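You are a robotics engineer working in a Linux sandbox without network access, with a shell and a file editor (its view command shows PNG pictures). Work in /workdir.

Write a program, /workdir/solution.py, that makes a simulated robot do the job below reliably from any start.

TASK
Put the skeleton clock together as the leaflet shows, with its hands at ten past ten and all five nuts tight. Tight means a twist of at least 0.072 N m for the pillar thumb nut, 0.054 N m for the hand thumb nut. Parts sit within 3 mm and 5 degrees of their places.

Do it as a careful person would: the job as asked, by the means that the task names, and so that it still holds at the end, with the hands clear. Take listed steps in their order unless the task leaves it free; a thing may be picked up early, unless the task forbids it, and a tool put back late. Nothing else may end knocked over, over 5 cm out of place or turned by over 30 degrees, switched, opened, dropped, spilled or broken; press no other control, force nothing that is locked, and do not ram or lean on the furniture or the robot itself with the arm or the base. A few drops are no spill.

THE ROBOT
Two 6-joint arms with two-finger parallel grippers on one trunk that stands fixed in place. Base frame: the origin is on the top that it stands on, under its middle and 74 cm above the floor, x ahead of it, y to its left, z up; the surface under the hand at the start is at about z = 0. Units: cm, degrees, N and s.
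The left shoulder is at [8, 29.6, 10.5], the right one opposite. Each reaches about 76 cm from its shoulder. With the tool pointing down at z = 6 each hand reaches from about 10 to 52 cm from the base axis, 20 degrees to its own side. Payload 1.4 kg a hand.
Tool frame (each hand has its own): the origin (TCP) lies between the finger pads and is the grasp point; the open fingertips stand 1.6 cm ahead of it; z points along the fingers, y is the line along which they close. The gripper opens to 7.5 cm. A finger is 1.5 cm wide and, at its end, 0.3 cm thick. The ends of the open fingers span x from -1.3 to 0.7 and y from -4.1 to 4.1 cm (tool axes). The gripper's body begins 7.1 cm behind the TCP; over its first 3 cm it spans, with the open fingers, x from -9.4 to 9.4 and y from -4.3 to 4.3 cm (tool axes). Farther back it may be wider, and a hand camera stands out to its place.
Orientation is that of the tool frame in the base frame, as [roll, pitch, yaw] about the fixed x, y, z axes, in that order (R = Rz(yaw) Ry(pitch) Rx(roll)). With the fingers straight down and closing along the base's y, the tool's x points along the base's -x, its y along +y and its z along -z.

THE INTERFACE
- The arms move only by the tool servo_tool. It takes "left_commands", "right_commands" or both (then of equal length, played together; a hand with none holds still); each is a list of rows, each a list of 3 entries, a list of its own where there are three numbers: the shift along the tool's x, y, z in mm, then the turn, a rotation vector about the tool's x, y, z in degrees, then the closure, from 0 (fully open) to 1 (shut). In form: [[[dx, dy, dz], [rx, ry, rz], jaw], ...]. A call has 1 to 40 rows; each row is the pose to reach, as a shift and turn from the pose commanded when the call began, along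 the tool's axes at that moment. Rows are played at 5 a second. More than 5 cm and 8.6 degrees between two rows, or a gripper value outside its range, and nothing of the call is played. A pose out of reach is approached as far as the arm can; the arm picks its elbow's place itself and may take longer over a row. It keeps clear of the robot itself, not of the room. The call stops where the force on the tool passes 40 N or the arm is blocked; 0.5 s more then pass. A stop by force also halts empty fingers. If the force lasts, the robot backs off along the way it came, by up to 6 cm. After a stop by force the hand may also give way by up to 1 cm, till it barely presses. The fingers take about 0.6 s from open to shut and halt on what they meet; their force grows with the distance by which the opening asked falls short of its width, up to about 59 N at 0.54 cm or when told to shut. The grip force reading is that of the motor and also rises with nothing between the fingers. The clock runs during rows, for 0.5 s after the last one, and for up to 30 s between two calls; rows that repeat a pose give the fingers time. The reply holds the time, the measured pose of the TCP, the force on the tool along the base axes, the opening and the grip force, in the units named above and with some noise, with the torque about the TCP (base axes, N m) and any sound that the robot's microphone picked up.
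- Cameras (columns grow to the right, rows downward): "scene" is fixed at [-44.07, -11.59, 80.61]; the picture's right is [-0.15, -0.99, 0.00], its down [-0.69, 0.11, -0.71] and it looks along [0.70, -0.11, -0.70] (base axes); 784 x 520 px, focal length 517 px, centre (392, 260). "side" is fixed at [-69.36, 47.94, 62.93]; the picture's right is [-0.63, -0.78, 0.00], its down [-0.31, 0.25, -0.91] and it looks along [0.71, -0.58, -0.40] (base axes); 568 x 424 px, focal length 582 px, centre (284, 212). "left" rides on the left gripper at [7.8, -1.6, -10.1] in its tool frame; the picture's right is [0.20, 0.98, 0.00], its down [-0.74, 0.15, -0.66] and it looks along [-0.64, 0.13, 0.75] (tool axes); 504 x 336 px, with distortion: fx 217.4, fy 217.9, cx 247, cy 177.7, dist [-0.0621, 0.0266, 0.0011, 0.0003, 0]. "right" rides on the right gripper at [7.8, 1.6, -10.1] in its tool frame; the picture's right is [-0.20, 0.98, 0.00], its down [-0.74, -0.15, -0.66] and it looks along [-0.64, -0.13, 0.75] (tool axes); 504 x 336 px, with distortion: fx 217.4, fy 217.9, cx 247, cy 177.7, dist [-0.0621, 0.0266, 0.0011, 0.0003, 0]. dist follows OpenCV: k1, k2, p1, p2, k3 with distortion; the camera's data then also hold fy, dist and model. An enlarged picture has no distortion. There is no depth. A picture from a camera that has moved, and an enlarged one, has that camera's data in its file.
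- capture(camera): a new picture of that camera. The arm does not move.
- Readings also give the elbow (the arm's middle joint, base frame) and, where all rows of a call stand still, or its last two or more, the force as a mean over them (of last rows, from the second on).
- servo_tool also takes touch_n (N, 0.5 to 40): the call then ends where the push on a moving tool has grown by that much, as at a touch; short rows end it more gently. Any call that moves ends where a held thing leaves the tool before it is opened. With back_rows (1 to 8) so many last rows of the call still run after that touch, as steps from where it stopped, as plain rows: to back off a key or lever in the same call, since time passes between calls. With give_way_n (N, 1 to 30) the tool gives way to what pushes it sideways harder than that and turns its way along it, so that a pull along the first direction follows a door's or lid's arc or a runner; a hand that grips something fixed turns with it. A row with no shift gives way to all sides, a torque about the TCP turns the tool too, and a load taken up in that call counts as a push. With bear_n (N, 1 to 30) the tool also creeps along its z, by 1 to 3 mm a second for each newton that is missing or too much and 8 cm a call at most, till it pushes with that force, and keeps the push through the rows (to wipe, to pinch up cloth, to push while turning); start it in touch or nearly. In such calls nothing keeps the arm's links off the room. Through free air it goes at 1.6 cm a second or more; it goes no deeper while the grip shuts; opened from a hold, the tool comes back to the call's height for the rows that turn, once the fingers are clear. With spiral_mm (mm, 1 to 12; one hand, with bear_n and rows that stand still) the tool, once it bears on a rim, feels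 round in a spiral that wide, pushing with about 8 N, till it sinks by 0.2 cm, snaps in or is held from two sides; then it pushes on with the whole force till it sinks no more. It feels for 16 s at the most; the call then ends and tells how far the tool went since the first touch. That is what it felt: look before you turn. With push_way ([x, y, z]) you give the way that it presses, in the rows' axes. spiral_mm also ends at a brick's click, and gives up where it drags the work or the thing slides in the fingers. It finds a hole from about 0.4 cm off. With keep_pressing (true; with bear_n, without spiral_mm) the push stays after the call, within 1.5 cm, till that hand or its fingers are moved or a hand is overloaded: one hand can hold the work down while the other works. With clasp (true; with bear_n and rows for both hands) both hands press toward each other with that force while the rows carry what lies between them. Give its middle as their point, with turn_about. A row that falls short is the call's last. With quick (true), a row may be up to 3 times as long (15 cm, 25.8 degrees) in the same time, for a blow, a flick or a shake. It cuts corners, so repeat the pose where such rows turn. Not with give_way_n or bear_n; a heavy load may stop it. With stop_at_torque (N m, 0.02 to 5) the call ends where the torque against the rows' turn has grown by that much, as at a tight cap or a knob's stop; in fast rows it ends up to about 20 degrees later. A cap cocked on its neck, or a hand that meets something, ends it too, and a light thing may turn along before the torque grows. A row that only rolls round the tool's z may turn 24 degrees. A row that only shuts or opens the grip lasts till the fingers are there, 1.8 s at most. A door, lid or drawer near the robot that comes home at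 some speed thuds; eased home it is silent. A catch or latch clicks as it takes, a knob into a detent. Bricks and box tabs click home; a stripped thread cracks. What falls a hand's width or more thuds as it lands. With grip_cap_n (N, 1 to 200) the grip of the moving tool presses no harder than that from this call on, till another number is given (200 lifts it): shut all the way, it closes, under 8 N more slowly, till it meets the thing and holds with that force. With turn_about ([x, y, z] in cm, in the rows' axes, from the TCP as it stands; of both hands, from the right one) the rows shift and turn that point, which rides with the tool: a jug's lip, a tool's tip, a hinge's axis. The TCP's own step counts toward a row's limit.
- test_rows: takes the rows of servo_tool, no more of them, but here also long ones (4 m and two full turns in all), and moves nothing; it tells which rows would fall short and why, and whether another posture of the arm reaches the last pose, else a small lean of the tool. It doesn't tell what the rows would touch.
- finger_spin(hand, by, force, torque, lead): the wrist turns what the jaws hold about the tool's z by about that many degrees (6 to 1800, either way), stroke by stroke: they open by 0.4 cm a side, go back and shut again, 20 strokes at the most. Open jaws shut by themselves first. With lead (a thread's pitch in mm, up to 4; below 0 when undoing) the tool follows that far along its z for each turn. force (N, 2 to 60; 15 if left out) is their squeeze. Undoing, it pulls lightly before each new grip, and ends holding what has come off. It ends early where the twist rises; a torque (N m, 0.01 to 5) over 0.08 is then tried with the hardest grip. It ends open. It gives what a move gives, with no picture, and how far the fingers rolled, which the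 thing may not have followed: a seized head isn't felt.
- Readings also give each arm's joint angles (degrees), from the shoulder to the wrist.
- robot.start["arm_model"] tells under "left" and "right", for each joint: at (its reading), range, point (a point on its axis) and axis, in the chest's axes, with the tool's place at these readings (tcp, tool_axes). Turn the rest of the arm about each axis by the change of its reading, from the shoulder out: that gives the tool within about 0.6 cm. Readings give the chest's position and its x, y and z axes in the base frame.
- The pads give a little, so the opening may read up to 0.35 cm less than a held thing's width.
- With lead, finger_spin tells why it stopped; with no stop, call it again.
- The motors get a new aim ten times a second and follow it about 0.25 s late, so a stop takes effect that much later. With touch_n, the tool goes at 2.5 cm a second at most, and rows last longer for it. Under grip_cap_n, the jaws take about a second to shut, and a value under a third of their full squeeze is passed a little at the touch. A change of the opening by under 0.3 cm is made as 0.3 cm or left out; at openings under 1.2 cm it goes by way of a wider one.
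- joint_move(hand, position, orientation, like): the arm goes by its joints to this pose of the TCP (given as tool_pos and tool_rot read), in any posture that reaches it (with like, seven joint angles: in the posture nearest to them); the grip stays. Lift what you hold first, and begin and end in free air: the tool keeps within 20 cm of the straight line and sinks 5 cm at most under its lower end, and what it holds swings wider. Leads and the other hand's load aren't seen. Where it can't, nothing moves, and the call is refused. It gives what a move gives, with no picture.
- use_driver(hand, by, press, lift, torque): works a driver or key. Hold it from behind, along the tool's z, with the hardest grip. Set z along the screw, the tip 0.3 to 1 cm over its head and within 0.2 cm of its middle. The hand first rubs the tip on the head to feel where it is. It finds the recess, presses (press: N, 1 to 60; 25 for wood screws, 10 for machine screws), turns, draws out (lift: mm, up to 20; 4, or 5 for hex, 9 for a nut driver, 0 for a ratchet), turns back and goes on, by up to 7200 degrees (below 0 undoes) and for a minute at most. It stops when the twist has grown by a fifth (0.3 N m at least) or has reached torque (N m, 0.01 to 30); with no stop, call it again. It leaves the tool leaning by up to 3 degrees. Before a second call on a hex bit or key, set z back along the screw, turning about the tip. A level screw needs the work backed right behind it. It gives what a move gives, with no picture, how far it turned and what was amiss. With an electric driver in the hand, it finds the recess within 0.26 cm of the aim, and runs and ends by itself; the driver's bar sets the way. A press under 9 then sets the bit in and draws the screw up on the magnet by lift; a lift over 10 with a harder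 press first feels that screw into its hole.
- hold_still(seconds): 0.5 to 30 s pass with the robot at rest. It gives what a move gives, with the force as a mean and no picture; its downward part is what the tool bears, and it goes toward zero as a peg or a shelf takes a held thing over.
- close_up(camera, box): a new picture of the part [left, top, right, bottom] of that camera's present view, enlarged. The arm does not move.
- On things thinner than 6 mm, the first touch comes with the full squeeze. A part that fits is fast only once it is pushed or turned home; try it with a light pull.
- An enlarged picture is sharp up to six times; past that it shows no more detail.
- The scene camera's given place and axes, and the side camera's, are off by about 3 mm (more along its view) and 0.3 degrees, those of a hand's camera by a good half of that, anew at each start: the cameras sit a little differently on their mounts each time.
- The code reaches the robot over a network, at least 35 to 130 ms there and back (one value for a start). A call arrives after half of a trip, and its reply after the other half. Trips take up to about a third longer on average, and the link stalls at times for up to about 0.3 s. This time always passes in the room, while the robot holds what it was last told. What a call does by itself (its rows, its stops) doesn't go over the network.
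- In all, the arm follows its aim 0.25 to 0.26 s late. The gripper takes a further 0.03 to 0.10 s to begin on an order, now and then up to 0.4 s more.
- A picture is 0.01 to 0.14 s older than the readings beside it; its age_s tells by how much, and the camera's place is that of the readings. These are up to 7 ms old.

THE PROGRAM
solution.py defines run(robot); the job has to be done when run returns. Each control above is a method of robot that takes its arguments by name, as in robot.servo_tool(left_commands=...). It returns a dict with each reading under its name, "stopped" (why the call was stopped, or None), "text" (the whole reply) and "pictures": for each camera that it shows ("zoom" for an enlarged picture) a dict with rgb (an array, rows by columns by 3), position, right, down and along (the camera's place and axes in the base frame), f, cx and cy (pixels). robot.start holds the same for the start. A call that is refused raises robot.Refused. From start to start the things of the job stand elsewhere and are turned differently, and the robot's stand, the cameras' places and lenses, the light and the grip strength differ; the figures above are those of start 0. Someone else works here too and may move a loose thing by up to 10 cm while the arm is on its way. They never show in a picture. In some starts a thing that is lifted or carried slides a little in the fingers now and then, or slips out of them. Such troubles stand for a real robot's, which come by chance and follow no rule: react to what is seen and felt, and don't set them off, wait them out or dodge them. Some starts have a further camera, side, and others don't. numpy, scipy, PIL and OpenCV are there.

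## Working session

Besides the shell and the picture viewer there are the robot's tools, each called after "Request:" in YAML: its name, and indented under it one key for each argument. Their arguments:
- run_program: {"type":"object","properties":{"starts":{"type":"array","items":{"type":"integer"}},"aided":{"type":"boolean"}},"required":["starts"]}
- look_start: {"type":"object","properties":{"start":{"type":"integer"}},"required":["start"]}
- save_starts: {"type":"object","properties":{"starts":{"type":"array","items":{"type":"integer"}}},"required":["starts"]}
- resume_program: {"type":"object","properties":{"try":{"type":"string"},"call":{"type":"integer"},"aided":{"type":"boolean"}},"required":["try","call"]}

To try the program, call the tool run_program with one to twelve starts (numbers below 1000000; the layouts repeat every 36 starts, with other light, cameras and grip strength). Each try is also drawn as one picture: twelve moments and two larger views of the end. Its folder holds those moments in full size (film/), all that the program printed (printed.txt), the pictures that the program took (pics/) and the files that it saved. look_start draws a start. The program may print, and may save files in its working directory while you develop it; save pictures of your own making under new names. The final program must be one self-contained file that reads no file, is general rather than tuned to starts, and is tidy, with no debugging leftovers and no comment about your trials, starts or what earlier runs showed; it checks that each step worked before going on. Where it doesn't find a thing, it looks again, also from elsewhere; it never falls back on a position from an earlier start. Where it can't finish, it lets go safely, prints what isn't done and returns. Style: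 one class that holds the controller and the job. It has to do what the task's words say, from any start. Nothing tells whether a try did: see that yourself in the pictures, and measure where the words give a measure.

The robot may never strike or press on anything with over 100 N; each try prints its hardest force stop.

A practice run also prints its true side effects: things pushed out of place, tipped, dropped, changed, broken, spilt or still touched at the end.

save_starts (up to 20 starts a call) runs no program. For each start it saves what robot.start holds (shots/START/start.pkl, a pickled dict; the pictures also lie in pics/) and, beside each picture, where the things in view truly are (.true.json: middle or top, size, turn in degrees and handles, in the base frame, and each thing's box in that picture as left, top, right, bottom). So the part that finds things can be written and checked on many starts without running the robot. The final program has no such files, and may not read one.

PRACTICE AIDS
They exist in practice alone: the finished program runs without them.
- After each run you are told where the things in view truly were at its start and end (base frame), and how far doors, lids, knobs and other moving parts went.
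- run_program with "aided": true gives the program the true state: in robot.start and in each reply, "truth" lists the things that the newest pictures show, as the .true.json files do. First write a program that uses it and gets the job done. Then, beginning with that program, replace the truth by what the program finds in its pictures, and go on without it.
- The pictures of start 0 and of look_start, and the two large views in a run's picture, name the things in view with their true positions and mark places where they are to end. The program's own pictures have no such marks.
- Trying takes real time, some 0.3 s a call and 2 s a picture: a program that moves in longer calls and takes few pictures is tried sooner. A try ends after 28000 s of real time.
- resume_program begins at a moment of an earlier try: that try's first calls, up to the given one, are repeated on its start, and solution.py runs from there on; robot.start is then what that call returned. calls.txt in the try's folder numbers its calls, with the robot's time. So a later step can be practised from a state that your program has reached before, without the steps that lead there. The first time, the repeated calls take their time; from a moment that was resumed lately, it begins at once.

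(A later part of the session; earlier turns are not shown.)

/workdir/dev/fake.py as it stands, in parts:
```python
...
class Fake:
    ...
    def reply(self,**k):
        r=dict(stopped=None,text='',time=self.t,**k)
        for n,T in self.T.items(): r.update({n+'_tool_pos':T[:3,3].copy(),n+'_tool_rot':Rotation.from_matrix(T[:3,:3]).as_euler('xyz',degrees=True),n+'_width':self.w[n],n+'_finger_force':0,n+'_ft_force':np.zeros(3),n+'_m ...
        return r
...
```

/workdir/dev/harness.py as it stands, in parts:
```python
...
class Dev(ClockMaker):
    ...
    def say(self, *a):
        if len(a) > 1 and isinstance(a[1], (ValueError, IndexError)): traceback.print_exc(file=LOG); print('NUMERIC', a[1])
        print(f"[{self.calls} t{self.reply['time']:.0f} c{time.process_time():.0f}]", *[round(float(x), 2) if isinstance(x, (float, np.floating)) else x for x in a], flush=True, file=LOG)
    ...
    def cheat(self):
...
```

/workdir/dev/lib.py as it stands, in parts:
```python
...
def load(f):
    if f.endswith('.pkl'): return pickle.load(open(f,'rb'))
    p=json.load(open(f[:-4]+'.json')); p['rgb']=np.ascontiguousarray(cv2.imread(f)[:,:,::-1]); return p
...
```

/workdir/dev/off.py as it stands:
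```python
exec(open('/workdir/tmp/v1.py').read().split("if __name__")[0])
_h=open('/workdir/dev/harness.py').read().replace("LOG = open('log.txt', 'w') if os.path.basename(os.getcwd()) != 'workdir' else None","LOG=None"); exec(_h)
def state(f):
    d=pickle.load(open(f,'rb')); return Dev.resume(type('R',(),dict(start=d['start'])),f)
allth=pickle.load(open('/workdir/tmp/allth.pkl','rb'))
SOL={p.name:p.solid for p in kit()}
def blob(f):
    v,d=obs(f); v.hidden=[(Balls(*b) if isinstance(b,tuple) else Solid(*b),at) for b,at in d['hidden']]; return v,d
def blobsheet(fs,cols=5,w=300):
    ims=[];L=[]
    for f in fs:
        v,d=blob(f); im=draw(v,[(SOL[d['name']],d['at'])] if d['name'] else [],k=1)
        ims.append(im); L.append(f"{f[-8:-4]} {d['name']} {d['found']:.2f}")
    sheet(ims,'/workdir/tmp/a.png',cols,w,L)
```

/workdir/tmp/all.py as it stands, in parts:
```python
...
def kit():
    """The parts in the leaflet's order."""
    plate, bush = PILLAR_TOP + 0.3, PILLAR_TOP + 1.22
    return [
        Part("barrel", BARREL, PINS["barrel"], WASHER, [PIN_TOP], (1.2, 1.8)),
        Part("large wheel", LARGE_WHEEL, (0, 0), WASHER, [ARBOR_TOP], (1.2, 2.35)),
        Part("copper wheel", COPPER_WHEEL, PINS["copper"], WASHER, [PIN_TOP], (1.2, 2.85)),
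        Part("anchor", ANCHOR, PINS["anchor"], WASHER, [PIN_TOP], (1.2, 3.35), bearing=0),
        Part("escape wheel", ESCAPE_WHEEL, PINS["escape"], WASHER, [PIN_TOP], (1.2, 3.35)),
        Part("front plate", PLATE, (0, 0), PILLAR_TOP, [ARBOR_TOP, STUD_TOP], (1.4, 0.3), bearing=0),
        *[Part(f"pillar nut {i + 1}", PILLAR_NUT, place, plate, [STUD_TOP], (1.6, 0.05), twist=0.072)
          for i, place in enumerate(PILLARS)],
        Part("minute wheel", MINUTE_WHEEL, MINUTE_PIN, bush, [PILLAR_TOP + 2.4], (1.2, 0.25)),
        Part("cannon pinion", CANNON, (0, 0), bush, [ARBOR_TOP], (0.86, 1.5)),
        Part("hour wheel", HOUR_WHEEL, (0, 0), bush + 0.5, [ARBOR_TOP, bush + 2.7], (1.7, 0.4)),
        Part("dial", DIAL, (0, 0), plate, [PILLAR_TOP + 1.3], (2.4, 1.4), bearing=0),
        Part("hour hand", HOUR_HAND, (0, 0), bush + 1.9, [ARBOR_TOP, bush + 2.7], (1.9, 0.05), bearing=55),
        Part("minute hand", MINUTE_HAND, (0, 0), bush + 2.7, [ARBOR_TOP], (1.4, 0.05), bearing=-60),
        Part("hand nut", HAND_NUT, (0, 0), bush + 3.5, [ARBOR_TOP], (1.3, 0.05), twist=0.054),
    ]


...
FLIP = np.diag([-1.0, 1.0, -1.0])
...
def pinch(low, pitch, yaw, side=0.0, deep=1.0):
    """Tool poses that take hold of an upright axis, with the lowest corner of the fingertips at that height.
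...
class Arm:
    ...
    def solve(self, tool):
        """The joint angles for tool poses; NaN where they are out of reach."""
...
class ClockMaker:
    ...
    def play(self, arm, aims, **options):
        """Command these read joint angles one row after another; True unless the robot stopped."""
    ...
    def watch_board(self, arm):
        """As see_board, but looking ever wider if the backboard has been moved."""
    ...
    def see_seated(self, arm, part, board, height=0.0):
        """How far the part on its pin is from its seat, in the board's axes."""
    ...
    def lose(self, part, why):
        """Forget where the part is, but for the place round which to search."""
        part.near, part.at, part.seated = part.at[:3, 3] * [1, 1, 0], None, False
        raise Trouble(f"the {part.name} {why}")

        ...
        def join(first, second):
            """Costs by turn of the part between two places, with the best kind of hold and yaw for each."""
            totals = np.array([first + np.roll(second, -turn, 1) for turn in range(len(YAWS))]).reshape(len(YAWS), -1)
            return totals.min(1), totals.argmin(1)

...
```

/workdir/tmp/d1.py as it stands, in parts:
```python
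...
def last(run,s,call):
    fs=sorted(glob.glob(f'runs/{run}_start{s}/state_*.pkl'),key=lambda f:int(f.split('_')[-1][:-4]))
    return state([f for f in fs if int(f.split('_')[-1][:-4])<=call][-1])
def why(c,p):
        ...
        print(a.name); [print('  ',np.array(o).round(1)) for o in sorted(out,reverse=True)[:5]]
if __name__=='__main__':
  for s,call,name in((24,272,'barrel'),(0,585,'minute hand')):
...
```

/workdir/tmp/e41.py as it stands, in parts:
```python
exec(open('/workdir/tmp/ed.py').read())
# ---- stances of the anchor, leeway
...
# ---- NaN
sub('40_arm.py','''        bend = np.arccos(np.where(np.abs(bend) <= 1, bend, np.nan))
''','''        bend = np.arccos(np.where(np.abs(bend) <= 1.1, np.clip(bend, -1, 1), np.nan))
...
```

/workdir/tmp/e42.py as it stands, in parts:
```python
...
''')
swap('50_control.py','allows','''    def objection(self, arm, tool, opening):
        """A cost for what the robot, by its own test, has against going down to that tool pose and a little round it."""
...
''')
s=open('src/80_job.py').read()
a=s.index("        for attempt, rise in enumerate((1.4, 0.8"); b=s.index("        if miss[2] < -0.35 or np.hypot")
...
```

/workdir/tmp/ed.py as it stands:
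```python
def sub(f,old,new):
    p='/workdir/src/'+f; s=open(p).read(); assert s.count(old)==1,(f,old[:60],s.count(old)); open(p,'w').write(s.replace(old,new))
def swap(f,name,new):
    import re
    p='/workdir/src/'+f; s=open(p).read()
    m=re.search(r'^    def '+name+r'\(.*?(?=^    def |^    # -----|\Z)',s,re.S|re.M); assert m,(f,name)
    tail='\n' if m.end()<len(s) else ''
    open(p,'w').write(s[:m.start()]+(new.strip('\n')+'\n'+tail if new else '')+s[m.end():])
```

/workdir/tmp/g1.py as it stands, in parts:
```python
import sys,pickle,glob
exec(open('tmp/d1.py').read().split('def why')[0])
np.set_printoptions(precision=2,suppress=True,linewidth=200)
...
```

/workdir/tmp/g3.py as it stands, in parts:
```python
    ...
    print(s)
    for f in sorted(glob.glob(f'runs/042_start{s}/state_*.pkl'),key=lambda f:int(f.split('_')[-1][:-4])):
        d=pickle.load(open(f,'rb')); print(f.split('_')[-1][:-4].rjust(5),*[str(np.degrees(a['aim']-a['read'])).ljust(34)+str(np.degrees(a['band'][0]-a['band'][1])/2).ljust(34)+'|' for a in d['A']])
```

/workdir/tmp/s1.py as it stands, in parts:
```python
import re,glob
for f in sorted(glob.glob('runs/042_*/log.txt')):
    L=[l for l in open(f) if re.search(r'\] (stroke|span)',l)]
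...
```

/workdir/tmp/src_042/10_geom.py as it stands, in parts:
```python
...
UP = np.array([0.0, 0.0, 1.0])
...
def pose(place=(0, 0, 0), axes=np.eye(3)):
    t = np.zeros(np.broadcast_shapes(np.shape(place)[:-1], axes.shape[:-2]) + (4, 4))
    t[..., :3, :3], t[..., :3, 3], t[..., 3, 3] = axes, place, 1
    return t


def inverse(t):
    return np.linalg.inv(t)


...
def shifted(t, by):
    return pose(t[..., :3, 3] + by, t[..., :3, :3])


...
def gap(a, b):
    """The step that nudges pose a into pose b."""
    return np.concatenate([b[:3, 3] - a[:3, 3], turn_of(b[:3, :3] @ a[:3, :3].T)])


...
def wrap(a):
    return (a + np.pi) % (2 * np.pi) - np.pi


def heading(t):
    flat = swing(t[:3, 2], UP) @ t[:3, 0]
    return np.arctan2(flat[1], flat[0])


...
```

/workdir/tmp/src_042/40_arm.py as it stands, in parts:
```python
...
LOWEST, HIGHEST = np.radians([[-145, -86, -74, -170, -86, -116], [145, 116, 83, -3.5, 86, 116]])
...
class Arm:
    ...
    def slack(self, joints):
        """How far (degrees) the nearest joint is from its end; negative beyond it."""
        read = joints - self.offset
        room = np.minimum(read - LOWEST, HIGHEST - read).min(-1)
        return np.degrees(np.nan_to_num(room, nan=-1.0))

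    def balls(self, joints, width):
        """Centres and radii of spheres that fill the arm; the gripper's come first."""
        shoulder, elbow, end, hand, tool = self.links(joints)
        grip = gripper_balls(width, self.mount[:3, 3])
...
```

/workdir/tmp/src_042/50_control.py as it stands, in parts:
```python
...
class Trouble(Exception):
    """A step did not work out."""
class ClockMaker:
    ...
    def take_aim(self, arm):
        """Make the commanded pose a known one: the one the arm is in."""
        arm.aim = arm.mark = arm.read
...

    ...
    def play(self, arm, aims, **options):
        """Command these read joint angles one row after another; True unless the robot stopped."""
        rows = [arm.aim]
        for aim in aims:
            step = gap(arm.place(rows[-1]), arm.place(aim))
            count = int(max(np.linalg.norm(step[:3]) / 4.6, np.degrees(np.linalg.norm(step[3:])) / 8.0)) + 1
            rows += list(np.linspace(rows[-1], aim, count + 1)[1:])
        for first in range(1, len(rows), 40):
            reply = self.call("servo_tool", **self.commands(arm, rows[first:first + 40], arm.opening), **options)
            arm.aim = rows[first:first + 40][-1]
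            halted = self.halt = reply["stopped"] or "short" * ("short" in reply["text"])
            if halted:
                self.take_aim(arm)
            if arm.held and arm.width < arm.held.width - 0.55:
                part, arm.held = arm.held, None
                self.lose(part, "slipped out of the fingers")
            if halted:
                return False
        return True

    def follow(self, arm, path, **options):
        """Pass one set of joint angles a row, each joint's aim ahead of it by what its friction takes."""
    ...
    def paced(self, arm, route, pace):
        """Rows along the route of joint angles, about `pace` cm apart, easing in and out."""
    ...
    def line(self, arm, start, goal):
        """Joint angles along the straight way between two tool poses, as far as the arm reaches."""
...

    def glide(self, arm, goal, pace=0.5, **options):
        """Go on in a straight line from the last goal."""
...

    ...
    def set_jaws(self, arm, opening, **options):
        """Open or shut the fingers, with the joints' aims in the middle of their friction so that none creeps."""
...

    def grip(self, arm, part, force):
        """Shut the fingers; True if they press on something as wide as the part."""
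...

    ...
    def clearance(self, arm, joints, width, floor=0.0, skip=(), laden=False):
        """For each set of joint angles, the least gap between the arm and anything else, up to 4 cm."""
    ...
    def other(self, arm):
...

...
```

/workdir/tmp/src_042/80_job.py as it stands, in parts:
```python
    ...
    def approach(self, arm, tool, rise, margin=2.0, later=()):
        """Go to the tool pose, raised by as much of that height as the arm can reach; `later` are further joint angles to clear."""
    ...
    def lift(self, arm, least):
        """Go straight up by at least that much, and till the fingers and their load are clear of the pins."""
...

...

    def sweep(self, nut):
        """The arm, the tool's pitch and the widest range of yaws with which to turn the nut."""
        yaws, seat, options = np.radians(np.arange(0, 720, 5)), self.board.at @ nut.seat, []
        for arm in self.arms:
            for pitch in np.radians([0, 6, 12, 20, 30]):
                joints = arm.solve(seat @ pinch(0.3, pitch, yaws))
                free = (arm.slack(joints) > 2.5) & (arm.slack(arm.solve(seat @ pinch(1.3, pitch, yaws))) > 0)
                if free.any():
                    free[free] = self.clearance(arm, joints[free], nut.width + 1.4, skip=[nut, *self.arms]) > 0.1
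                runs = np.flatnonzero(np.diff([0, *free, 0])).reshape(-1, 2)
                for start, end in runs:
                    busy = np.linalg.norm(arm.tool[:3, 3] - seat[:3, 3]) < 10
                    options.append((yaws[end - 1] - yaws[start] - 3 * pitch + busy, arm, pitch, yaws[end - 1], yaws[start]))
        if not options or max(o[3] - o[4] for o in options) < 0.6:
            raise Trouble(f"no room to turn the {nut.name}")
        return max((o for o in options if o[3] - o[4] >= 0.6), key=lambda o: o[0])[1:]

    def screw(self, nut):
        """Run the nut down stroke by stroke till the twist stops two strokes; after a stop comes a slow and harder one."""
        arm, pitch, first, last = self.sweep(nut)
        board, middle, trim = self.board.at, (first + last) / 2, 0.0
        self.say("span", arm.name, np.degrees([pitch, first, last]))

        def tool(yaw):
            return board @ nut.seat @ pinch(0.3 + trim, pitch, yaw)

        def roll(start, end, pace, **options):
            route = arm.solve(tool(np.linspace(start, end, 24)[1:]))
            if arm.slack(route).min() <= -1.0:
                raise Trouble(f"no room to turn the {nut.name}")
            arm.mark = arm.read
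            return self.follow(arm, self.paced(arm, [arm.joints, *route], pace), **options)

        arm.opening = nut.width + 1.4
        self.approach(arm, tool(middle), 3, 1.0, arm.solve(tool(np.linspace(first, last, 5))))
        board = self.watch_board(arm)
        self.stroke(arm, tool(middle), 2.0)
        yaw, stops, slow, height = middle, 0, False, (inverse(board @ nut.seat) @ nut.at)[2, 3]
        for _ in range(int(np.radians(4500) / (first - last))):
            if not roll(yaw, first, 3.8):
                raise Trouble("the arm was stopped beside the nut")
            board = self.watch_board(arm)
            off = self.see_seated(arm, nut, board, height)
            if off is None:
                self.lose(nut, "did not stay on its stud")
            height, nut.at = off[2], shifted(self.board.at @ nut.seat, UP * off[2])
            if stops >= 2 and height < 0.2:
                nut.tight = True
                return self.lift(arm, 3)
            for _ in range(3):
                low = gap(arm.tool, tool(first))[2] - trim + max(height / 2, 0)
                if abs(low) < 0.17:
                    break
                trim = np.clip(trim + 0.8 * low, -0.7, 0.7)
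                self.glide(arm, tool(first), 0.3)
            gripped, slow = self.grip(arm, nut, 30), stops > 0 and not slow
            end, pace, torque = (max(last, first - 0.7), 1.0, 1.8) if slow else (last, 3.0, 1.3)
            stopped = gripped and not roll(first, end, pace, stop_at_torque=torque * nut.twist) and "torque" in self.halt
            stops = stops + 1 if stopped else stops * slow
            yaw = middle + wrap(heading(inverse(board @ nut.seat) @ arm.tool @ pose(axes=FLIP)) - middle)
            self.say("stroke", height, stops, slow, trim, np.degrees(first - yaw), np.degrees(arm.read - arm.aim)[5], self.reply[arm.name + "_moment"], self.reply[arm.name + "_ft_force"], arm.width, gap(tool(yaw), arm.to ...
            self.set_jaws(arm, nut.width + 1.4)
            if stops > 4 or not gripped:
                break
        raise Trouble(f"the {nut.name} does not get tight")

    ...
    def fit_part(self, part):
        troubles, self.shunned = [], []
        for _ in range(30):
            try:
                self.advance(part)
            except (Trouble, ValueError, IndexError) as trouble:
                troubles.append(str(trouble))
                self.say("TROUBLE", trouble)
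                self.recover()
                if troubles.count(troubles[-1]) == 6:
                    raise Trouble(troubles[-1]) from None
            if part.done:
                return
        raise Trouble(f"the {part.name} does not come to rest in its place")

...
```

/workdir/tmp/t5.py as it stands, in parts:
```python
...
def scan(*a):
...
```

```bash
cd /workdir; grep -h "test_rows" runs/042_start60/log.txt | sed 's/.*None | //; s/(row.*//; s/left hand would fall short: //' | sort | uniq -c | sort -rn | head -20; cat > tmp/g4.py <<'E'
exec(open('tmp/d1.py').read().split("if __name__")[0])
for s in range(36):
    for t in allth[s]:
        for b in ((8,29.6),(8,-29.6)):
            d=np.abs(np.subtract(t['centre'][:2],b))-(4,10.2); r=np.hypot(*np.subtract(t['centre'][:2],b))-5.3
            g=min(np.linalg.norm(np.maximum(d,0)),r)
            if g<6.5 and 'board' not in t['name']: print(s,t['name'],t['centre'],round(g,1))
c=last('042',60,1269); p=[p for p in c.parts if p.name=='cannon pinion'][0]; print(p.at[:3,3],[np.degrees(a.offset) for a in c.arms],c.arms[0].stand[:3,3], c.arms[0].base); why(c,p)
print(p.solid.tubes)
E
python3 tmp/g4.py; grep -i cannon runs/042_start60/printed.txt | head -3 | cut -c1-200
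```

```text
    157 row 11, 12, 13, 14, 15, 16, 17, 18, 19 
    119 row 13, 14, 15, 16, 17, 18, 19 
    119 row 12, 13, 14, 15, 16, 17, 18, 19 
     66 row 10, 11, 12, 13, 14, 15, 16, 17, 18, 19 
     47 row 6, 7, 8, 9, 10, 11, 12, 13, 14, 15, 16, 17, 18, 19 
     47 row 5, 6, 7, 8, 9, 10, 11, 12, 13, 14, 15, 16, 17, 18, 19 
     36 row 8, 9, 10, 11, 12, 13, 14, 15, 16, 17, 18, 19 
     35 row 7, 8, 9, 10, 11, 12, 13, 14, 15, 16, 17, 18, 19 
     35 row 4, 5, 6, 7, 8, 9, 10, 11, 12, 13, 14, 15, 16, 17, 18, 19 
     29 row 9, 10, 11, 12, 13, 14, 15, 16, 17, 18, 19 
     19 row 3, 4, 5, 6, 7, 8, 9, 10, 11, 12, 13, 14, 15, 16, 17, 18, 19 
      5 row 13, 14, 15, 16, 19 
      2 row 2, 3, 4, 5, 6, 7, 8, 9, 10, 11, 12, 13, 14, 15, 16, 17, 18, 19 
      1 row 7, 8, 10, 11, 12, 13, 14, 15, 16, 17, 18, 19 
      1 row 4, 6, 7, 8, 9, 10, 11, 12, 13, 14, 15, 16, 17, 18, 19 
      1 row 4, 5, 6, 7, 8, 11, 12, 13, 14, 15, 16, 17, 18, 19 
      1 row 13, 14, 15, 16 
      1 every row is in reach
0 large clock wheel [-0.1, -15.2, 1.8] 5.9
1 copper clock wheel [16.2, 28.7, 1.9] 2.9
1 minute wheel [17.4, 22.9, 0.7] 5.4
3 escape wheel [7.8, 15.3, 2.2] 4.1
3 clock anchor [18.0, 33.2, 2.2] 5.3
3 minute wheel [13.9, 21.3, 0.7] 1.9
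4 mainspring barrel [17.6, 23.5, 1.4] 5.6
4 large clock wheel [17.7, 34.1, 1.8] 5.4
5 mainspring barrel [15.4, -15.2, 1.4] 5.4
5 hour wheel [15.0, 13.9, 1.1] 6.3
6 mainspring barrel [14.4, 16.5, 1.4] 3.8
6 pillar thumb nut [18.0, -30.0, 0.5] 4.7
8 clock dial [17.4, -17.6, 1.3] 5.7
10 large clock wheel [14.1, 21.0, 1.8] 2.1
10 copper clock wheel [15.1, -21.8, 1.9] 3.1
10 cannon pinion [14.9, 14.8, 1.4] 5.4
12 escape wheel [12.9, 18.9, 2.2] 1.0
12 clock front plate [12.3, -13.9, 1.2] 5.5
13 large clock wheel [13.6, 16.9, 1.8] 3.0
14 mainspring barrel [7.3, 13.0, 1.4] 6.4
15 copper clock wheel [9.3, 13.4, 1.9] 6.0
17 large clock wheel [12.6, 37.7, 1.8] 0.6
17 escape wheel [10.4, 16.7, 2.2] 2.7
17 clock dial [16.7, -16.5, 1.3] 5.5
19 hour wheel [16.2, 36.7, 1.1] 4.2
19 clock dial [16.7, -16.1, 1.3] 5.7
20 copper clock wheel [6.1, 15.1, 1.9] 4.3
21 mainspring barrel [13.2, 17.4, 1.4] 2.3
21 hour wheel [16.5, 25.1, 1.1] 4.3
23 cannon pinion [14.0, 26.0, 1.4] 1.7
24 mainspring barrel [15.3, 30.4, 1.9] 2.0
24 cannon pinion [3.5, 43.1, 1.4] 3.3
26 minute wheel [16.8, 23.3, 1.4] 4.8
27 clock front plate [14.9, -16.7, 1.2] 4.0
27 hour wheel [0.9, 41.4, 1.1] 3.5
30 large clock wheel [15.1, 21.7, 1.8] 3.1
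31 cannon pinion [6.9, 18.1, 1.4] 1.3
31 hour wheel [16.7, 22.3, 1.1] 4.7
32 large clock wheel [14.2, -24.3, 1.8] 2.2
33 copper clock wheel [8.7, 16.5, 1.4] 2.9
34 copper clock wheel [11.8, -14.2, 1.9] 5.2
34 clock front plate [19.6, -29.4, 1.2] 6.3
[ 3.14 44.11  0.28] [array([-1.09, -0.28,  0.16, -4.45, -0.5 ,  2.77]), array([-1.3 ,  0.41,  0.38, -1.78,  0.29,  0.56])] [-2.05  1.2   0.31] [ 6.  30.  10.5]
cannon pinion [ 3.14 44.11  0.28] lean 0.0 dir [0. 0. 1.] sunk -0.28334901549284214
left
   [  1.7 -25.  120.    6.8   1.5   1.8   0.6   2.5  20.  104.4   7.1  39.1 -22.1  -6.2  13.5]
   [  1.7 -35.  135.    3.7   1.5   1.8   0.6   2.2  20.  113.5  15.   36.7 -18.8 -11.8  17.2]
   [  1.7 -25.  135.    7.8   1.5   1.8   0.6   2.2  20.  111.4   4.8  41.5 -23.3  -9.5  20.8]
   [  1.7 -25.  105.    6.2   1.5   1.8   0.6   2.8  20.   97.3   8.4  37.6 -21.4  -2.9   6.3]
   [  1.6 -25.  150.    9.    1.5   1.7   0.6   2.1  20.  118.5   1.5  44.9 -24.8 -12.6  28.3]
right
   [ -7.   65.   75.   -2.6  -2.4  -3.4   0.6  -3.   20.   94.   77.1 -65.4 -75.6 -17.5  -9.1]
   [ -7.   65.  105.   -2.6  -2.4  -5.1   0.6  -4.7  20.   86.8  75.4 -61.7 -78.1  16.1   7. ]
   [ -7.   65.   90.   14.1  -2.4  -5.1   0.6  -4.7  20.   90.4  71.4 -53.6 -83.2  -0.8  -1. ]
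[(0.0, 0.0, 0, 0.4, 0.73, 0.0, 'steel', 'TB'), (0.0, 0.0, 0.4, 2.7, 0.43, 0.25, 'steel', 'tbsh')]
Not done: cannon pinion, hour wheel, dial, hour hand, minute hand, hand nut.
```

```bash
cd /workdir; cat > tmp/e43.py <<'E'
exec(open('/workdir/tmp/ed.py').read())
sub('50_control.py','''            if halted:
                self.take_aim(arm)
''','''            if halted:  # a stop resets the commanded poses of both hands
                self.take_aim(arm)
                self.take_aim(self.other(arm))
''')
swap('50_control.py','stroke','''
    def stroke(self, arm, goal, rise=2.0):
        """Come down to the pose with every joint turning one way, so that friction holds each back repeatably."""
        if arm.landing is not None:
            short = np.clip((arm.landing - arm.read) * arm.way, -0.012, 0.012)
            arm.band = np.clip(arm.band + 0.8 * short * [arm.way > 0, arm.way < 0], -0.005, 0.04)
        for share in (1.0, 0.4):
            route = self.line(arm, goal, shifted(goal, UP * rise * share))[::-1]
            if len(route) < 3:
                return self.glide(arm, goal)
            way = np.where(route[-1] - route[-3] > -2e-4, 1, -1)
            extra = -way * np.maximum(share * np.radians([0.8, 1.1, 1.1, 1.4, 1.4, 1.4]) - way * (route[-1] - route[0]), 0)
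            top = route[0] + extra
            rows = self.paced(arm, [arm.joints, top], 1.5) + [top]
            for left, aside in zip((0.97, 0.84, 0.68, 0.52, 0.36, 0.24, 0.12, 0), (0.9, 0.6, 0.3, 0.1, 0, 0, 0, 0)):
                rows.append([np.interp(1 - left, np.linspace(0, 1, len(route)), joint) for joint in route.T] + aside * extra)
            arm.mark = arm.read
            if self.follow(arm, rows):
                arm.landing = route[-1] - arm.offset
                return
            if self.halt != "short":
                break
        raise Trouble("the arm was stopped on its way down")
''')
import re
p='/workdir/src/80_job.py'; s=open(p).read(); print(re.findall(r'self\.stroke\(.*',s)); s=re.sub(r'(self\.stroke\(.*), 2\.0\)',r'\1)',s); open(p,'w').write(s)
swap('80_job.py','sweep','''
    def sweep(self, nut):
        """The arm, the tool's pitch and the widest range of yaws with which to turn the nut; other ones after a failure."""
        yaws, seat, options = np.radians(np.arange(0, 720, 5)), self.board.at @ nut.seat, []
        for arm, pitch in product(self.arms, np.radians([0, 6, 12, 20, 30])):
            joints, failures = arm.solve(seat @ pinch(0.35, pitch, yaws)), sum(other is arm for other, _ in self.shunned)
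            slack = np.minimum(arm.slack(joints), arm.slack(arm.solve(seat @ pinch(1.3, pitch, yaws))) + 1.5)
            if slack.max() < 2.5:
                continue
            room = self.clearance(arm, np.nan_to_num(joints), nut.width + 1.4, skip=[nut, *self.arms])
            stretch = np.maximum(-np.degrees(np.nan_to_num(joints[:, 2])) - 20, 0)
            busy = np.linalg.norm(arm.tool[:3, 3] - seat[:3, 3]) < 10
            for spare, worth in ((2.5 + 0.2 * stretch + 2 * failures, 3.0), (2.5, 0.0)):
                for start, end in np.flatnonzero(np.diff([0, *((slack > spare) & (room > 0.1)), 0])).reshape(-1, 2):
                    first, last = yaws[end - 1], yaws[start]
                    if first - last >= 0.6:
                        options.append((first - last - 3 * pitch + worth + busy - 1.2 * failures, arm, pitch, first, last))
        if not options:
            raise Trouble(f"no room to turn the {nut.name}")
        return max(options, key=lambda o: o[0])[1:]
''')
swap('80_job.py','screw','''
    def screw(self, nut):
        """Run the nut down stroke by stroke till the twist stops two strokes; after a stop comes a slow and harder one."""
        arm, pitch, first, last = self.sweep(nut)
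        board, middle, trim = self.board.at, (first + last) / 2, 0.0
        self.say("span", arm.name, np.degrees([pitch, first, last]))

        def tool(yaw, rise=0.0):
            return board @ nut.seat @ pinch(0.35 + trim + rise, pitch, yaw)

        def roll(start, end, pace, arch=0.0, **options):
            shares = np.linspace(0, 1, 24)[1:]
            route = arm.solve(tool(start + shares * (end - start), arch * np.minimum(3 * np.sin(np.pi * shares), 1)))
            if arm.slack(route).min() <= -1.0:
                raise Trouble(f"no room to turn the {nut.name}")
            arm.mark = arm.read
            return self.follow(arm, self.paced(arm, [arm.joints, *route], pace), **options)

        def straddle():
            """Bring the open fingers round the nut, half as far over their lowest place as the nut is."""
            nonlocal trim
            for attempt in range(4):
                miss = gap(arm.tool, tool(first))[:3] + UP * (max(height / 2, 0) - trim)
                aside = np.hypot(*miss[:2])
                if abs(miss[2]) < 0.17 and aside < 0.35 + 0.15 * attempt or attempt == 3:
                    break
                trim = np.clip(trim + 0.8 * miss[2] * (aside < 0.6), -0.7, 0.7)
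                if aside < 0.6:
                    self.glide(arm, tool(first), 0.3)
                else:
                    self.stroke(arm, tool(first))
            self.say("straddle", miss, attempt)
            if aside > 0.7:
                raise Trouble(f"the fingers do not get round the {nut.name}")

        def tighten(marks, pace, torque):
            """Turn the gripped nut past these yaws; True if its twist stops the turn or holds the wrist back."""
            for start, end in zip(marks, marks[1:]):
                if not roll(start, end, pace, stop_at_torque=torque * nut.twist):
                    return "torque" in self.halt
                if (arm.read - arm.aim)[5] > np.radians(1.5) and self.reply[arm.name + "_moment"][2] > 0.125:
                    return True
            return False

        arm.opening = nut.width + 1.4
        self.approach(arm, tool(middle), 3, 1.0, arm.solve(tool(np.linspace(first, last, 5))))
        board = self.watch_board(arm)
        self.stroke(arm, tool(middle))
        yaw, stops, slow, height = middle, 0, False, (inverse(board @ nut.seat) @ nut.at)[2, 3]
        for _ in range(int(np.radians(4500) / (first - last))):
            if not roll(yaw, first, 3.8, 0.3 * min(first - yaw, 1)):
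                raise Trouble("the arm was stopped beside the nut")
            board = self.watch_board(arm)
            off = self.see_seated(arm, nut, board, height)
            if off is None:
                self.lose(nut, "did not stay on its stud")
            height, nut.at = off[2], shifted(self.board.at @ nut.seat, UP * off[2])
            if stops >= 2 and height < 0.2:
                nut.tight = True
                return self.lift(arm, 3)
            straddle()
            gripped, slow = self.grip(arm, nut, 30), stops > 0 and not slow
            marks = [first, max(last, first - 0.7)] if slow else [first, *[first - 0.45] * (height < 0.1), last]
            stopped = gripped and tighten(marks, *((1.0, 1.8) if slow else (3.0, 1.3)))
            yaw = middle + wrap(heading(inverse(board @ nut.seat) @ arm.tool @ pose(axes=FLIP)) - middle)
            stops = 1 + stops * (first - yaw < 1.0) if stopped else stops * slow
            self.say("stroke", height, stops, slow, trim, np.degrees(first - yaw), np.degrees(arm.read - arm.aim)[5], self.reply[arm.name + "_moment"], self.reply[arm.name + "_ft_force"], arm.width, gap(tool(yaw), arm.tool)[:3] @ arm.tool[:3, :3])
            self.set_jaws(arm, nut.width + 1.4)
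            if stops > 4 or not gripped:
                break
        raise Trouble(f"the {nut.name} does not get tight")
''')
sub('80_job.py','troubles.count(troubles[-1]) == 6','troubles.count(troubles[-1]) == 8')
E
python3 tmp/e43.py; head -22 src/10_geom.py; grep -n "self.stroke" src/*.py | cut -c1-140
```

```text
['self.stroke(arm, shifted(part.at @ hold, UP * rise), 2.0)', 'self.stroke(arm, shifted(at, UP * 1.2) @ inverse(arm.grasp), 2.0)', 'self.stroke(arm, tool(first + 1.0, wide), 2.0)', 'self.stroke(arm, tool(first + 0.35), 2.0)', 'self.stroke(arm, tool(middle), 2.0)']
import re
from contextlib import suppress
from itertools import islice

import cv2
import numpy as np
from scipy.linalg import block_diag
from scipy.spatial import ConvexHull
from scipy.spatial.distance import cdist
from scipy.spatial.transform import Rotation

UP = np.array([0.0, 0.0, 1.0])
YAWS = np.radians(np.arange(0, 360, 15))


# ---------------------------------------------------------------- rigid motions (cm, radians)

def unit(v):
    v = np.asarray(v, float)
    return v / max(np.linalg.norm(v), 1e-12)


src/80_job.py:38:                self.stroke(arm, shifted(part.at @ hold, UP * rise))
src/80_job.py:77:        self.stroke(arm, shifted(at, UP * 1.2) @ inverse(arm.grasp))
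src/80_job.py:149:        self.stroke(arm, tool(first + 1.0, wide))
src/80_job.py:153:            self.stroke(arm, tool(first + 0.35))
src/80_job.py:242:                    self.stroke(arm, tool(first))
src/80_job.py:259:        self.stroke(arm, tool(middle))
```

```bash
cd /workdir; sed -i 's/^from itertools import islice$/from itertools import islice, product/' src/10_geom.py; cat > tmp/g5.py <<'E'
exec(open('/workdir/dev/off.py').read())
np.set_printoptions(precision=0,suppress=True,linewidth=200)
for s in range(int(sys.argv[1]),36,2):
    st=pickle.load(open(f'/workdir/shots/{s}/start.pkl','rb')); st['truth']=allth[s]
    c=Dev(type('R',(),dict(start=st))); c.say=lambda *a:0; c.cheat(); out=[]
    for a in c.arms: a.read=np.radians([np.sign(a.base[1])*60,-22,5,-15,0,0])
    for p in c.parts:
        p.at=c.board.at@p.seat
        if p.twist:
            t=time.time(); a,pi,f,l=c.sweep(p); out.append(f"{a.name[0]} {np.degrees(pi):.0f} {np.degrees(f-l):.0f}")
    print(s,c.board.at[:2,3],' | '.join(out),round(time.time()-t,2))
E
(python3 tmp/g5.py 0 > tmp/g5_0.txt &  python3 tmp/g5.py 1 > tmp/g5_1.txt; wait); sort -n tmp/g5_?.txt; (python3 tmp/t5.py 2 2>&1 | tail -5 | cut -c1-200); rm -f tmp/w/state_*
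```

```text
0 [ 36. -26.] r 0 240 | r 0 240 | r 0 235 | r 0 235 | r 0 240 0.33
1 [31. 21.] l 0 245 | l 0 240 | l 0 235 | l 0 240 | l 0 240 0.29
2 [20. -9.] r 0 250 | r 0 240 | l 0 235 | r 0 240 | r 0 240 0.48
3 [26. -8.] r 0 245 | r 0 240 | r 0 235 | r 0 240 | r 0 235 0.51
4 [22.  1.] l 0 240 | r 0 240 | r 0 235 | l 0 240 | l 0 235 0.62
5 [30. -8.] l 0 235 | r 0 240 | r 0 235 | r 0 235 | r 0 240 0.44
6 [ 22. -17.] r 0 235 | r 0 250 | r 0 115 | r 0 240 | r 0 245 0.35
7 [22. 23.] l 0 240 | l 0 245 | l 0 80 | l 0 250 | l 0 220 0.33
8 [26. 20.] l 0 235 | l 0 245 | l 0 120 | l 0 245 | l 0 245 0.39
9 [36. 23.] l 0 240 | l 0 235 | l 0 235 | l 0 240 | l 0 240 0.31
10 [ 29. -16.] r 0 240 | r 0 245 | r 0 235 | r 0 240 | r 0 240 0.37
11 [27. 13.] l 0 245 | l 0 235 | l 0 235 | l 0 240 | l 0 235 0.42
12 [34. -1.] r 0 240 | r 6 225 | l 6 225 | l 0 235 | r 20 145 0.38
13 [35. -7.] r 6 230 | r 0 235 | r 0 235 | r 6 230 | r 6 190 0.4
14 [36. -7.] r 0 235 | r 0 240 | r 6 230 | r 12 140 | r 12 160 0.39
15 [ 24. -16.] r 0 115 | r 0 240 | r 0 235 | r 0 245 | r 0 240 0.41
16 [39.  2.] l 0 235 | r 6 225 | r 20 125 | l 6 230 | l 20 120 0.26
17 [31. 14.] l 0 240 | l 0 240 | l 0 235 | l 0 240 | l 0 235 0.35
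18 [21. 14.] l 0 245 | l 0 110 | l 0 245 | l 0 240 | l 0 245 0.4
19 [31. 22.] l 0 240 | l 0 240 | l 0 240 | l 0 240 | l 0 240 0.28
20 [28.  6.] l 0 240 | l 0 235 | l 0 235 | l 0 240 | l 0 235 0.48
21 [34. 15.] l 0 240 | l 0 240 | l 0 235 | l 0 235 | l 0 235 0.32
22 [27. -6.] r 0 240 | r 0 235 | r 0 230 | l 0 235 | r 0 235 0.46
23 [30. 24.] l 0 235 | l 0 235 | l 0 250 | l 0 245 | l 0 245 0.28
24 [30. 18.] l 0 235 | l 0 235 | l 0 245 | l 0 235 | l 0 240 0.33
25 [30. -8.] r 0 240 | r 0 235 | r 6 225 | r 0 240 | r 0 235 0.39
26 [40.  3.] l 20 145 | l 0 230 | r 6 230 | r 30 125 | l 20 115 0.25
27 [22.  5.] l 0 240 | l 0 235 | l 0 235 | l 0 240 | l 0 240 0.62
28 [ 23. -14.] r 0 245 | r 0 240 | r 0 240 | r 0 250 | r 0 240 0.36
29 [24.  1.] l 0 240 | l 0 235 | r 0 235 | l 0 235 | l 6 230 0.57
30 [33. 14.] l 0 240 | l 0 235 | l 0 235 | l 0 235 | l 0 235 0.32
31 [27. -7.] r 0 240 | r 0 240 | r 0 240 | r 0 235 | r 0 235 0.45
32 [ 38. -26.] r 0 240 | r 0 230 | r 0 235 | r 0 240 | r 0 240 0.28
33 [25.  4.] r 0 240 | r 6 230 | l 0 235 | l 0 240 | l 0 240 0.61
34 [ 31. -10.] r 0 235 | r 0 245 | r 0 240 | r 0 235 | r 0 235 0.38
35 [34. 12.] l 0 240 | l 0 235 | l 0 235 | l 0 235 | l 0 235 0.33
    ~~~~~~~~~~^^^^^^
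  File "/workdir/tmp/all.py", line 2008, in screw
    marks = [first, max(last, first - 0.7)] if slow else [first, *[first - 0.45] * (height < 0.1), last]
                                                                  ~~~~~~~~~~~~~~~^~~~~~~~~~~~~~~~
TypeError: can't multiply sequence by non-int of type 'numpy.bool'
```

```bash
cd /workdir; python3 - <<'E'
exec(open('/workdir/tmp/ed.py').read())
sub('80_job.py','''            marks = [first, max(last, first - 0.7)] if slow else [first, *[first - 0.45] * (height < 0.1), last]
            stopped = gripped and tighten(marks, *((1.0, 1.8) if slow else (3.0, 1.3)))
''','''            if slow:
                stopped = gripped and tighten([first, max(last, first - 0.7)], 1.0, 1.8)
            else:
                stopped = gripped and tighten([first, first - 0.45, last] if height < 0.1 else [first, last], 3.0, 1.3)
''')
E
cat > dev/e9.py <<'E'
@guard
def run(robot):
    c=Dev(robot)
    for a in c.arms: c.take_aim(a)
    for arm in c.arms:
        sg=-np.sign(arm.base[1]); out=[]
        def go(q,n=4):
            q=np.radians(q); c.play(arm,list(np.linspace(arm.aim,q,n+1)[1:])+[q,q]); return np.degrees(arm.read)[3]
        for a in c.arms:
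            if a is not arm:
                q=np.radians([np.degrees(a.read[0]),-22,5,-20,0,0]); c.play(a,list(np.linspace(a.aim,q,12)))
                q[0]=sg*-1; c.play(a,list(np.linspace(a.aim,q,15)))
        q0=np.degrees(arm.read); go([q0[0],-10,-10,-30,0,0],12); go([30*sg,-10,-10,-30,0,0],20)
        for j2,j3 in((5,-10),(17,-30),(28,-45),(35,-55),(43,-65)):
            go([30*sg,j2,j3,-18,10,70],12); r=[go([30*sg,j2,j3,j4,10,70],3) for j4 in (-10,-7,-4)]
            out.append(f"{j3}: {np.round(r,1)}{c.halt}")
        go([30*sg,-22,5,-20,0,0],20)
        print(arm.name,*out)
E
dev/mk.sh dev/e9.py
```

```text
(no output)
```

Request:
run_program:
  starts: [52,26,12]

```text
start 52: the program ran to its end; ended at 122 s after 52 calls; force stops 0; side effects: none; picture: runs/045_start52/film.png
truly, at the start (base frame, cm): clock backboard middle [39.0, 2.5, 6.3], turned -86.0 degrees; mainspring barrel middle [21.3, 26.4, 2.1], turned -119.0 degrees; large clock wheel middle [28.2, 48.4, 1.8], turned 0.0 degrees; copper clock wheel middle [22.3, 1.6, 1.9], turned -17.0 degrees; escape wheel middle [43.1, 28.9, 3.2], turned 107.0 degrees; clock anchor middle [12.2, 0.0, 2.2], turned -93.0 degrees; clock front plate middle [31.1, -17.8, 1.2], turned -82.0 degrees; cannon pinion middle [56.8, 25.0, 1.4], turned 19.0 degrees; minute wheel middle [32.2, 16.1, 1.7], turned -91.0 degrees; hour wheel middle [47.8, 16.6, 1.1], turned -109.0 degrees; clock dial middle [29.3, -34.0, 1.3], turned -105.0 degrees; hour hand middle [54.8, -41.8, 0.4], turned 116.0 degrees; minute hand middle [31.9, -45.6, 0.4], turned 83.0 degrees; pillar thumb nut middle [42.7, -17.8, 0.5], turned -130.0 degrees; pillar thumb nut middle [43.5, -13.3, 0.5], turned 32.0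 degrees; pillar thumb nut middle [39.5, -27.6, 0.5], turned 161.0 degrees
truly, at the end (base frame, cm): clock backboard middle [39.0, 2.5, 6.3], turned -86.0 degrees; mainspring barrel middle [21.3, 26.4, 2.1], turned -119.0 degrees; large clock wheel middle [28.2, 48.4, 1.8], turned 0.0 degrees; copper clock wheel middle [22.3, 1.6, 1.9], turned -17.0 degrees; escape wheel middle [43.1, 28.9, 3.2], turned 107.0 degrees; clock anchor middle [12.2, 0.0, 2.2], turned -93.0 degrees; clock front plate middle [31.1, -17.8, 1.2], turned -82.0 degrees; cannon pinion middle [56.8, 25.0, 1.4], turned 19.0 degrees; minute wheel middle [32.2, 16.1, 1.7], turned -91.0 degrees; hour wheel middle [47.8, 16.6, 1.1], turned -109.0 degrees; clock dial middle [29.3, -34.0, 1.3], turned -105.0 degrees; hour hand middle [54.8, -41.8, 0.4], turned 116.0 degrees; minute hand middle [31.9, -45.6, 0.4], turned 83.0 degrees; pillar thumb nut middle [42.7, -17.8, 0.5], turned -130.0 degrees; pillar thumb nut middle [43.5, -13.3, 0.5], turned 32.0 degrees; pillar thumb nut middle [39.5, -27.6, 0.5], turned 161.0 degrees
left -10: [-10.9  -8.1  -4.8] -30: [-11.3  -8.4  -5.2] -45: [-10.9  -8.   -4.9] -55: [-11.3  -8.3  -6.1] -65: [-11.6 -10.   -8.2]
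right -10: [-10.6  -7.8  -4.5] -30: [-10.7  -7.4  -5.5] -45: [-11.1  -7.5  -7. ] -55: [-11.1  -9.1  -9. ] -65: [-12.8 -12.7 -12.2]
done

start 26: the program ran to its end; ended at 122 s after 52 calls; force stops 0; side effects: none; picture: runs/045_start26/film.png
truly, at the start (base frame, cm): clock backboard middle [40.2, 3.0, 6.3], turned -171.0 degrees; mainspring barrel middle [11.7, 2.6, 1.4], turned 149.0 degrees; large clock wheel middle [21.5, 41.6, 1.8], turned -105.0 degrees; copper clock wheel middle [21.3, 15.6, 2.9], turned -165.0 degrees; escape wheel middle [21.8, 3.5, 2.2], turned -84.0 degrees; clock anchor middle [31.1, 19.8, 3.2], turned -143.0 degrees; clock front plate middle [25.5, -19.3, 1.2], turned -98.0 degrees; cannon pinion middle [29.3, 43.0, 1.4], turned -16.0 degrees; minute wheel middle [16.8, 23.3, 1.4], turned -143.0 degrees; hour wheel middle [38.6, 22.5, 2.1], turned -110.0 degrees; clock dial middle [24.3, -40.4, 1.3], turned 13.0 degrees; hour hand middle [35.9, -33.1, 0.4], turned -121.0 degrees; minute hand middle [56.9, -40.5, 0.4], turned -162.0 degrees; pillar thumb nut middle [45.2, -8.5, 0.5], turned 103.0 degrees; pillar thumb nut middle [42.8, -12.9, 0.5], turned -2.0 degrees; pillar thumb nut middle [49.3, -10.2, 0.5], turned -172.0 degrees
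truly, at the end (base frame, cm): clock backboard middle [40.2, 3.0, 6.3], turned -171.0 degrees; mainspring barrel middle [11.7, 2.6, 1.4], turned 149.0 degrees; large clock wheel middle [21.5, 41.6, 1.8], turned -105.0 degrees; copper clock wheel middle [21.3, 15.6, 2.9], turned -165.0 degrees; escape wheel middle [21.8, 3.5, 2.2], turned -84.0 degrees; clock anchor middle [31.1, 19.8, 3.2], turned -143.0 degrees; clock front plate middle [25.5, -19.3, 1.2], turned -98.0 degrees; cannon pinion middle [29.3, 43.0, 1.4], turned -16.0 degrees; minute wheel middle [16.8, 23.3, 1.4], turned -143.0 degrees; hour wheel middle [38.6, 22.5, 2.1], turned -110.0 degrees; clock dial middle [24.3, -40.4, 1.3], turned 13.0 degrees; hour hand middle [35.9, -33.1, 0.4], turned -121.0 degrees; minute hand middle [56.9, -40.5, 0.4], turned -162.0 degrees; pillar thumb nut middle [45.2, -8.5, 0.5], turned 103.0 degrees; pillar thumb nut middle [42.8, -12.9, 0.5], turned -2.0 degrees; pillar thumb nut middle [49.3, -10.2, 0.5], turned -172.0 degrees
left -10: [-10.7  -7.9  -4.5] -30: [-10.8  -7.8  -4.7] -45: [-10.3  -8.   -4.7] -55: [-11.4  -7.4  -4.7] -65: [-12.1  -8.3  -4.2]
right -10: [-10.9  -7.9  -4.6] -30: [-11.1  -7.6  -5.3] -45: [-11.5  -8.2  -4.6] -55: [-11.   -7.9  -5.2] -65: [-10.8  -8.5  -5. ]
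done

start 12: the program ran to its end; ended at 125 s after 52 calls; force stops 0; side effects: none; picture: runs/045_start12/film.png
truly, at the start (base frame, cm): clock backboard middle [34.1, -1.1, 6.3], turned 3.0 degrees; mainspring barrel middle [50.9, 32.5, 1.4], turned 136.0 degrees; large clock wheel middle [37.1, 32.1, 2.8], turned -163.0 degrees; copper clock wheel middle [48.3, -5.2, 1.9], turned -39.0 degrees; escape wheel middle [12.9, 18.9, 2.2], turned -5.0 degrees; clock anchor middle [19.9, 4.0, 2.2], turned 107.0 degrees; clock front plate middle [12.3, -13.9, 1.2], turned -39.0 degrees; cannon pinion middle [31.0, 25.9, 2.4], turned -69.0 degrees; minute wheel middle [39.6, 25.3, 1.7], turned 74.0 degrees; hour wheel middle [44.2, 14.7, 2.1], turned -176.0 degrees; clock dial middle [27.9, -46.4, 1.3], turned -38.0 degrees; hour hand middle [52.2, -23.4, 0.4], turned -80.0 degrees; minute hand middle [55.5, -34.6, 0.4], turned 45.0 degrees; pillar thumb nut middle [49.0, -12.0, 0.5], turned -173.0 degrees; pillar thumb nut middle [39.3, -14.7, 0.5], turned -55.0 degrees; pillar thumb nut middle [43.1, -15.6, 0.5], turned 12.0 degrees
truly, at the end (base frame, cm): clock backboard middle [34.1, -1.1, 6.3], turned 3.0 degrees; mainspring barrel middle [50.9, 32.5, 1.4], turned 136.0 degrees; large clock wheel middle [37.1, 32.1, 2.8], turned -163.0 degrees; copper clock wheel middle [48.3, -5.2, 1.9], turned -39.0 degrees; escape wheel middle [12.9, 18.9, 2.2], turned -5.0 degrees; clock anchor middle [19.9, 4.0, 2.2], turned 107.0 degrees; clock front plate middle [12.3, -13.9, 1.2], turned -39.0 degrees; cannon pinion middle [31.0, 25.9, 2.4], turned -69.0 degrees; minute wheel middle [39.6, 25.3, 1.7], turned 74.0 degrees; hour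 wheel middle [44.2, 14.7, 2.1], turned -176.0 degrees; clock dial middle [27.9, -46.4, 1.3], turned -38.0 degrees; hour hand middle [52.2, -23.4, 0.4], turned -80.0 degrees; minute hand middle [55.5, -34.6, 0.4], turned 45.0 degrees; pillar thumb nut middle [49.0, -12.0, 0.5], turned -173.0 degrees; pillar thumb nut middle [39.3, -14.7, 0.5], turned -55.0 degrees; pillar thumb nut middle [43.1, -15.6, 0.5], turned 12.0 degrees
left -10: [-10.9  -8.   -4.9] -30: [-11.   -8.3  -5.1] -45: [-10.6  -8.1  -5.1] -55: [-10.8  -8.7  -5.4] -65: [-10.5  -7.8  -5.7]
right -10: [-10.7  -8.   -4.6] -30: [-11.2  -8.   -4.5] -45: [-10.5  -6.9  -5.1] -55: [-11.   -7.8  -4.5] -65: [-11.8  -8.8  -4.5]
done
```

```bash
cd /workdir; python3 - <<'E'
import pickle,glob,numpy as np
exec(open('dev/off.py').read())
for d in sorted(glob.glob('runs/042_*')):
    f=sorted(glob.glob(d+'/state_*.pkl'),key=lambda f:int(f.split('_')[-1][:-4]))[-1]
    print(d[-2:],[np.degrees(a['offset']).round(1).tolist() for a in pickle.load(open(f,'rb'))['A']])
exec(open('/workdir/tmp/ed.py').read())
sub('40_arm.py','''        """How far (degrees) the nearest joint is from its end; negative beyond it."""
        read = joints - self.offset
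        room = np.minimum(read - LOWEST, HIGHEST - read).min(-1)
''','''        """How far (degrees) the nearest joint is from its end; negative beyond it.

        A wrist that is bent farther than it reads meets its stop early, the more so as the arm stretches.
        """
        read = joints - self.offset
        early = max(self.offset[3] - 0.026, 0) * np.maximum(-read[..., 2] - 0.35, 0) / 0.26
        room = np.minimum(np.minimum(read - LOWEST, HIGHEST - read).min(-1), HIGHEST[3] - early - read[..., 3])
''')
sub('80_job.py','''            stretch = np.maximum(-np.degrees(np.nan_to_num(joints[:, 2])) - 20, 0)
''','')
sub('80_job.py','((2.5 + 0.2 * stretch + 2 * failures, 3.0), (2.5, 0.0))','((2.5 + 3 * failures, 3.0), (2.5, 0.0))')
sub('80_job.py','arm.slack(arm.solve(seat @ pinch(1.3, pitch, yaws))) + 1.5)','arm.slack(arm.solve(seat @ pinch(1.3, pitch, yaws))) + 2)')
E
(python3 tmp/t5.py 2 2>&1 | tail -5 | cut -c1-200) & (python3 tmp/g5.py 0 | grep "^12\|^14\|^16\|^26"); wait; rm -f tmp/w/state_*
```

```text
36 [[0.5, 0.9, 0.2, 1.0, -1.7, -1.2], [0.2, 0.6, -0.7, 1.4, -1.0, 2.3]]
37 [[0.2, 0.4, -0.6, 0.3, 0.7, 1.8], [0.6, 0.6, -0.1, -1.6, -0.5, -0.6]]
46 [[2.8, 0.7, 0.4, 0.9, -1.5, -2.1], [1.2, 0.0, -0.3, -4.2, 2.2, -3.9]]
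49 [[1.1, 0.9, 0.4, 1.1, 0.4, -0.1], [1.8, 0.6, -0.4, -1.8, -2.9, 1.6]]
52 [[-0.5, 0.4, 0.1, 3.2, 0.6, -2.7], [-0.8, 0.3, 0.6, 4.6, 0.6, 1.5]]
60 [[-1.1, -0.3, 0.2, -4.5, -0.5, 2.8], [-1.3, 0.4, 0.4, -1.8, 0.3, 0.6]]
64 [[-1.5, 0.5, 0.0, -3.0, 2.6, -1.4], [-1.0, 0.6, 0.4, -0.5, -0.1, 4.0]]
65 [[0.5, 1.1, -0.0, 0.2, -0.7, 0.4], [-0.6, 1.0, -0.1, 0.0, 1.6, -0.2]]
66 [[-0.8, 1.2, 0.2, -0.9, -0.5, 3.8], [-0.0, 1.8, -1.2, 3.5, -4.0, 0.4]]
67 [[0.2, 0.7, -0.5, 4.1, 0.7, 1.5], [0.0, 0.3, 0.2, 2.1, 1.7, 2.4]]
68 [[-1.9, 0.6, 0.0, -1.3, 1.1, -0.7], [-1.5, 0.6, 0.2, 3.5, -0.8, -2.4]]
70 [[-0.7, 0.7, 0.4, 2.6, 1.3, 1.0], [0.3, 0.6, 0.5, 3.5, -2.7, -0.4]]
12 [34. -1.] r 0 240 | r 6 225 | l 6 225 | l 0 235 | r 12 135 0.38
14 [36. -7.] l 0 235 | r 0 240 | r 0 235 | r 12 165 | r 6 145 0.4
16 [39.  2.] l 0 235 | r 0 235 | r 20 145 | l 6 230 | l 20 130 0.24
26 [40.  3.] l 12 145 | l 0 230 | l 6 230 | r 20 105 | l 20 125 0.23
[534 t1014 c55]   see held [0.9 1. ] [0. 0. 0. 0. 0. 0.]
[536 t1018 c55]   see held [0.9 1. ] [0. 0. 0. 0. 0. 0.]
[537 t1020 c55] set down [-0.  -0.  -0.5]
[540 t1024 c55]   see minute wheel [0.9 0. ] [0. 0. 0. 0. 0. 0.]
[546 t1037 c56]   see backboard 0.9 [0. 0. 0. 0. 0. 0.]
```

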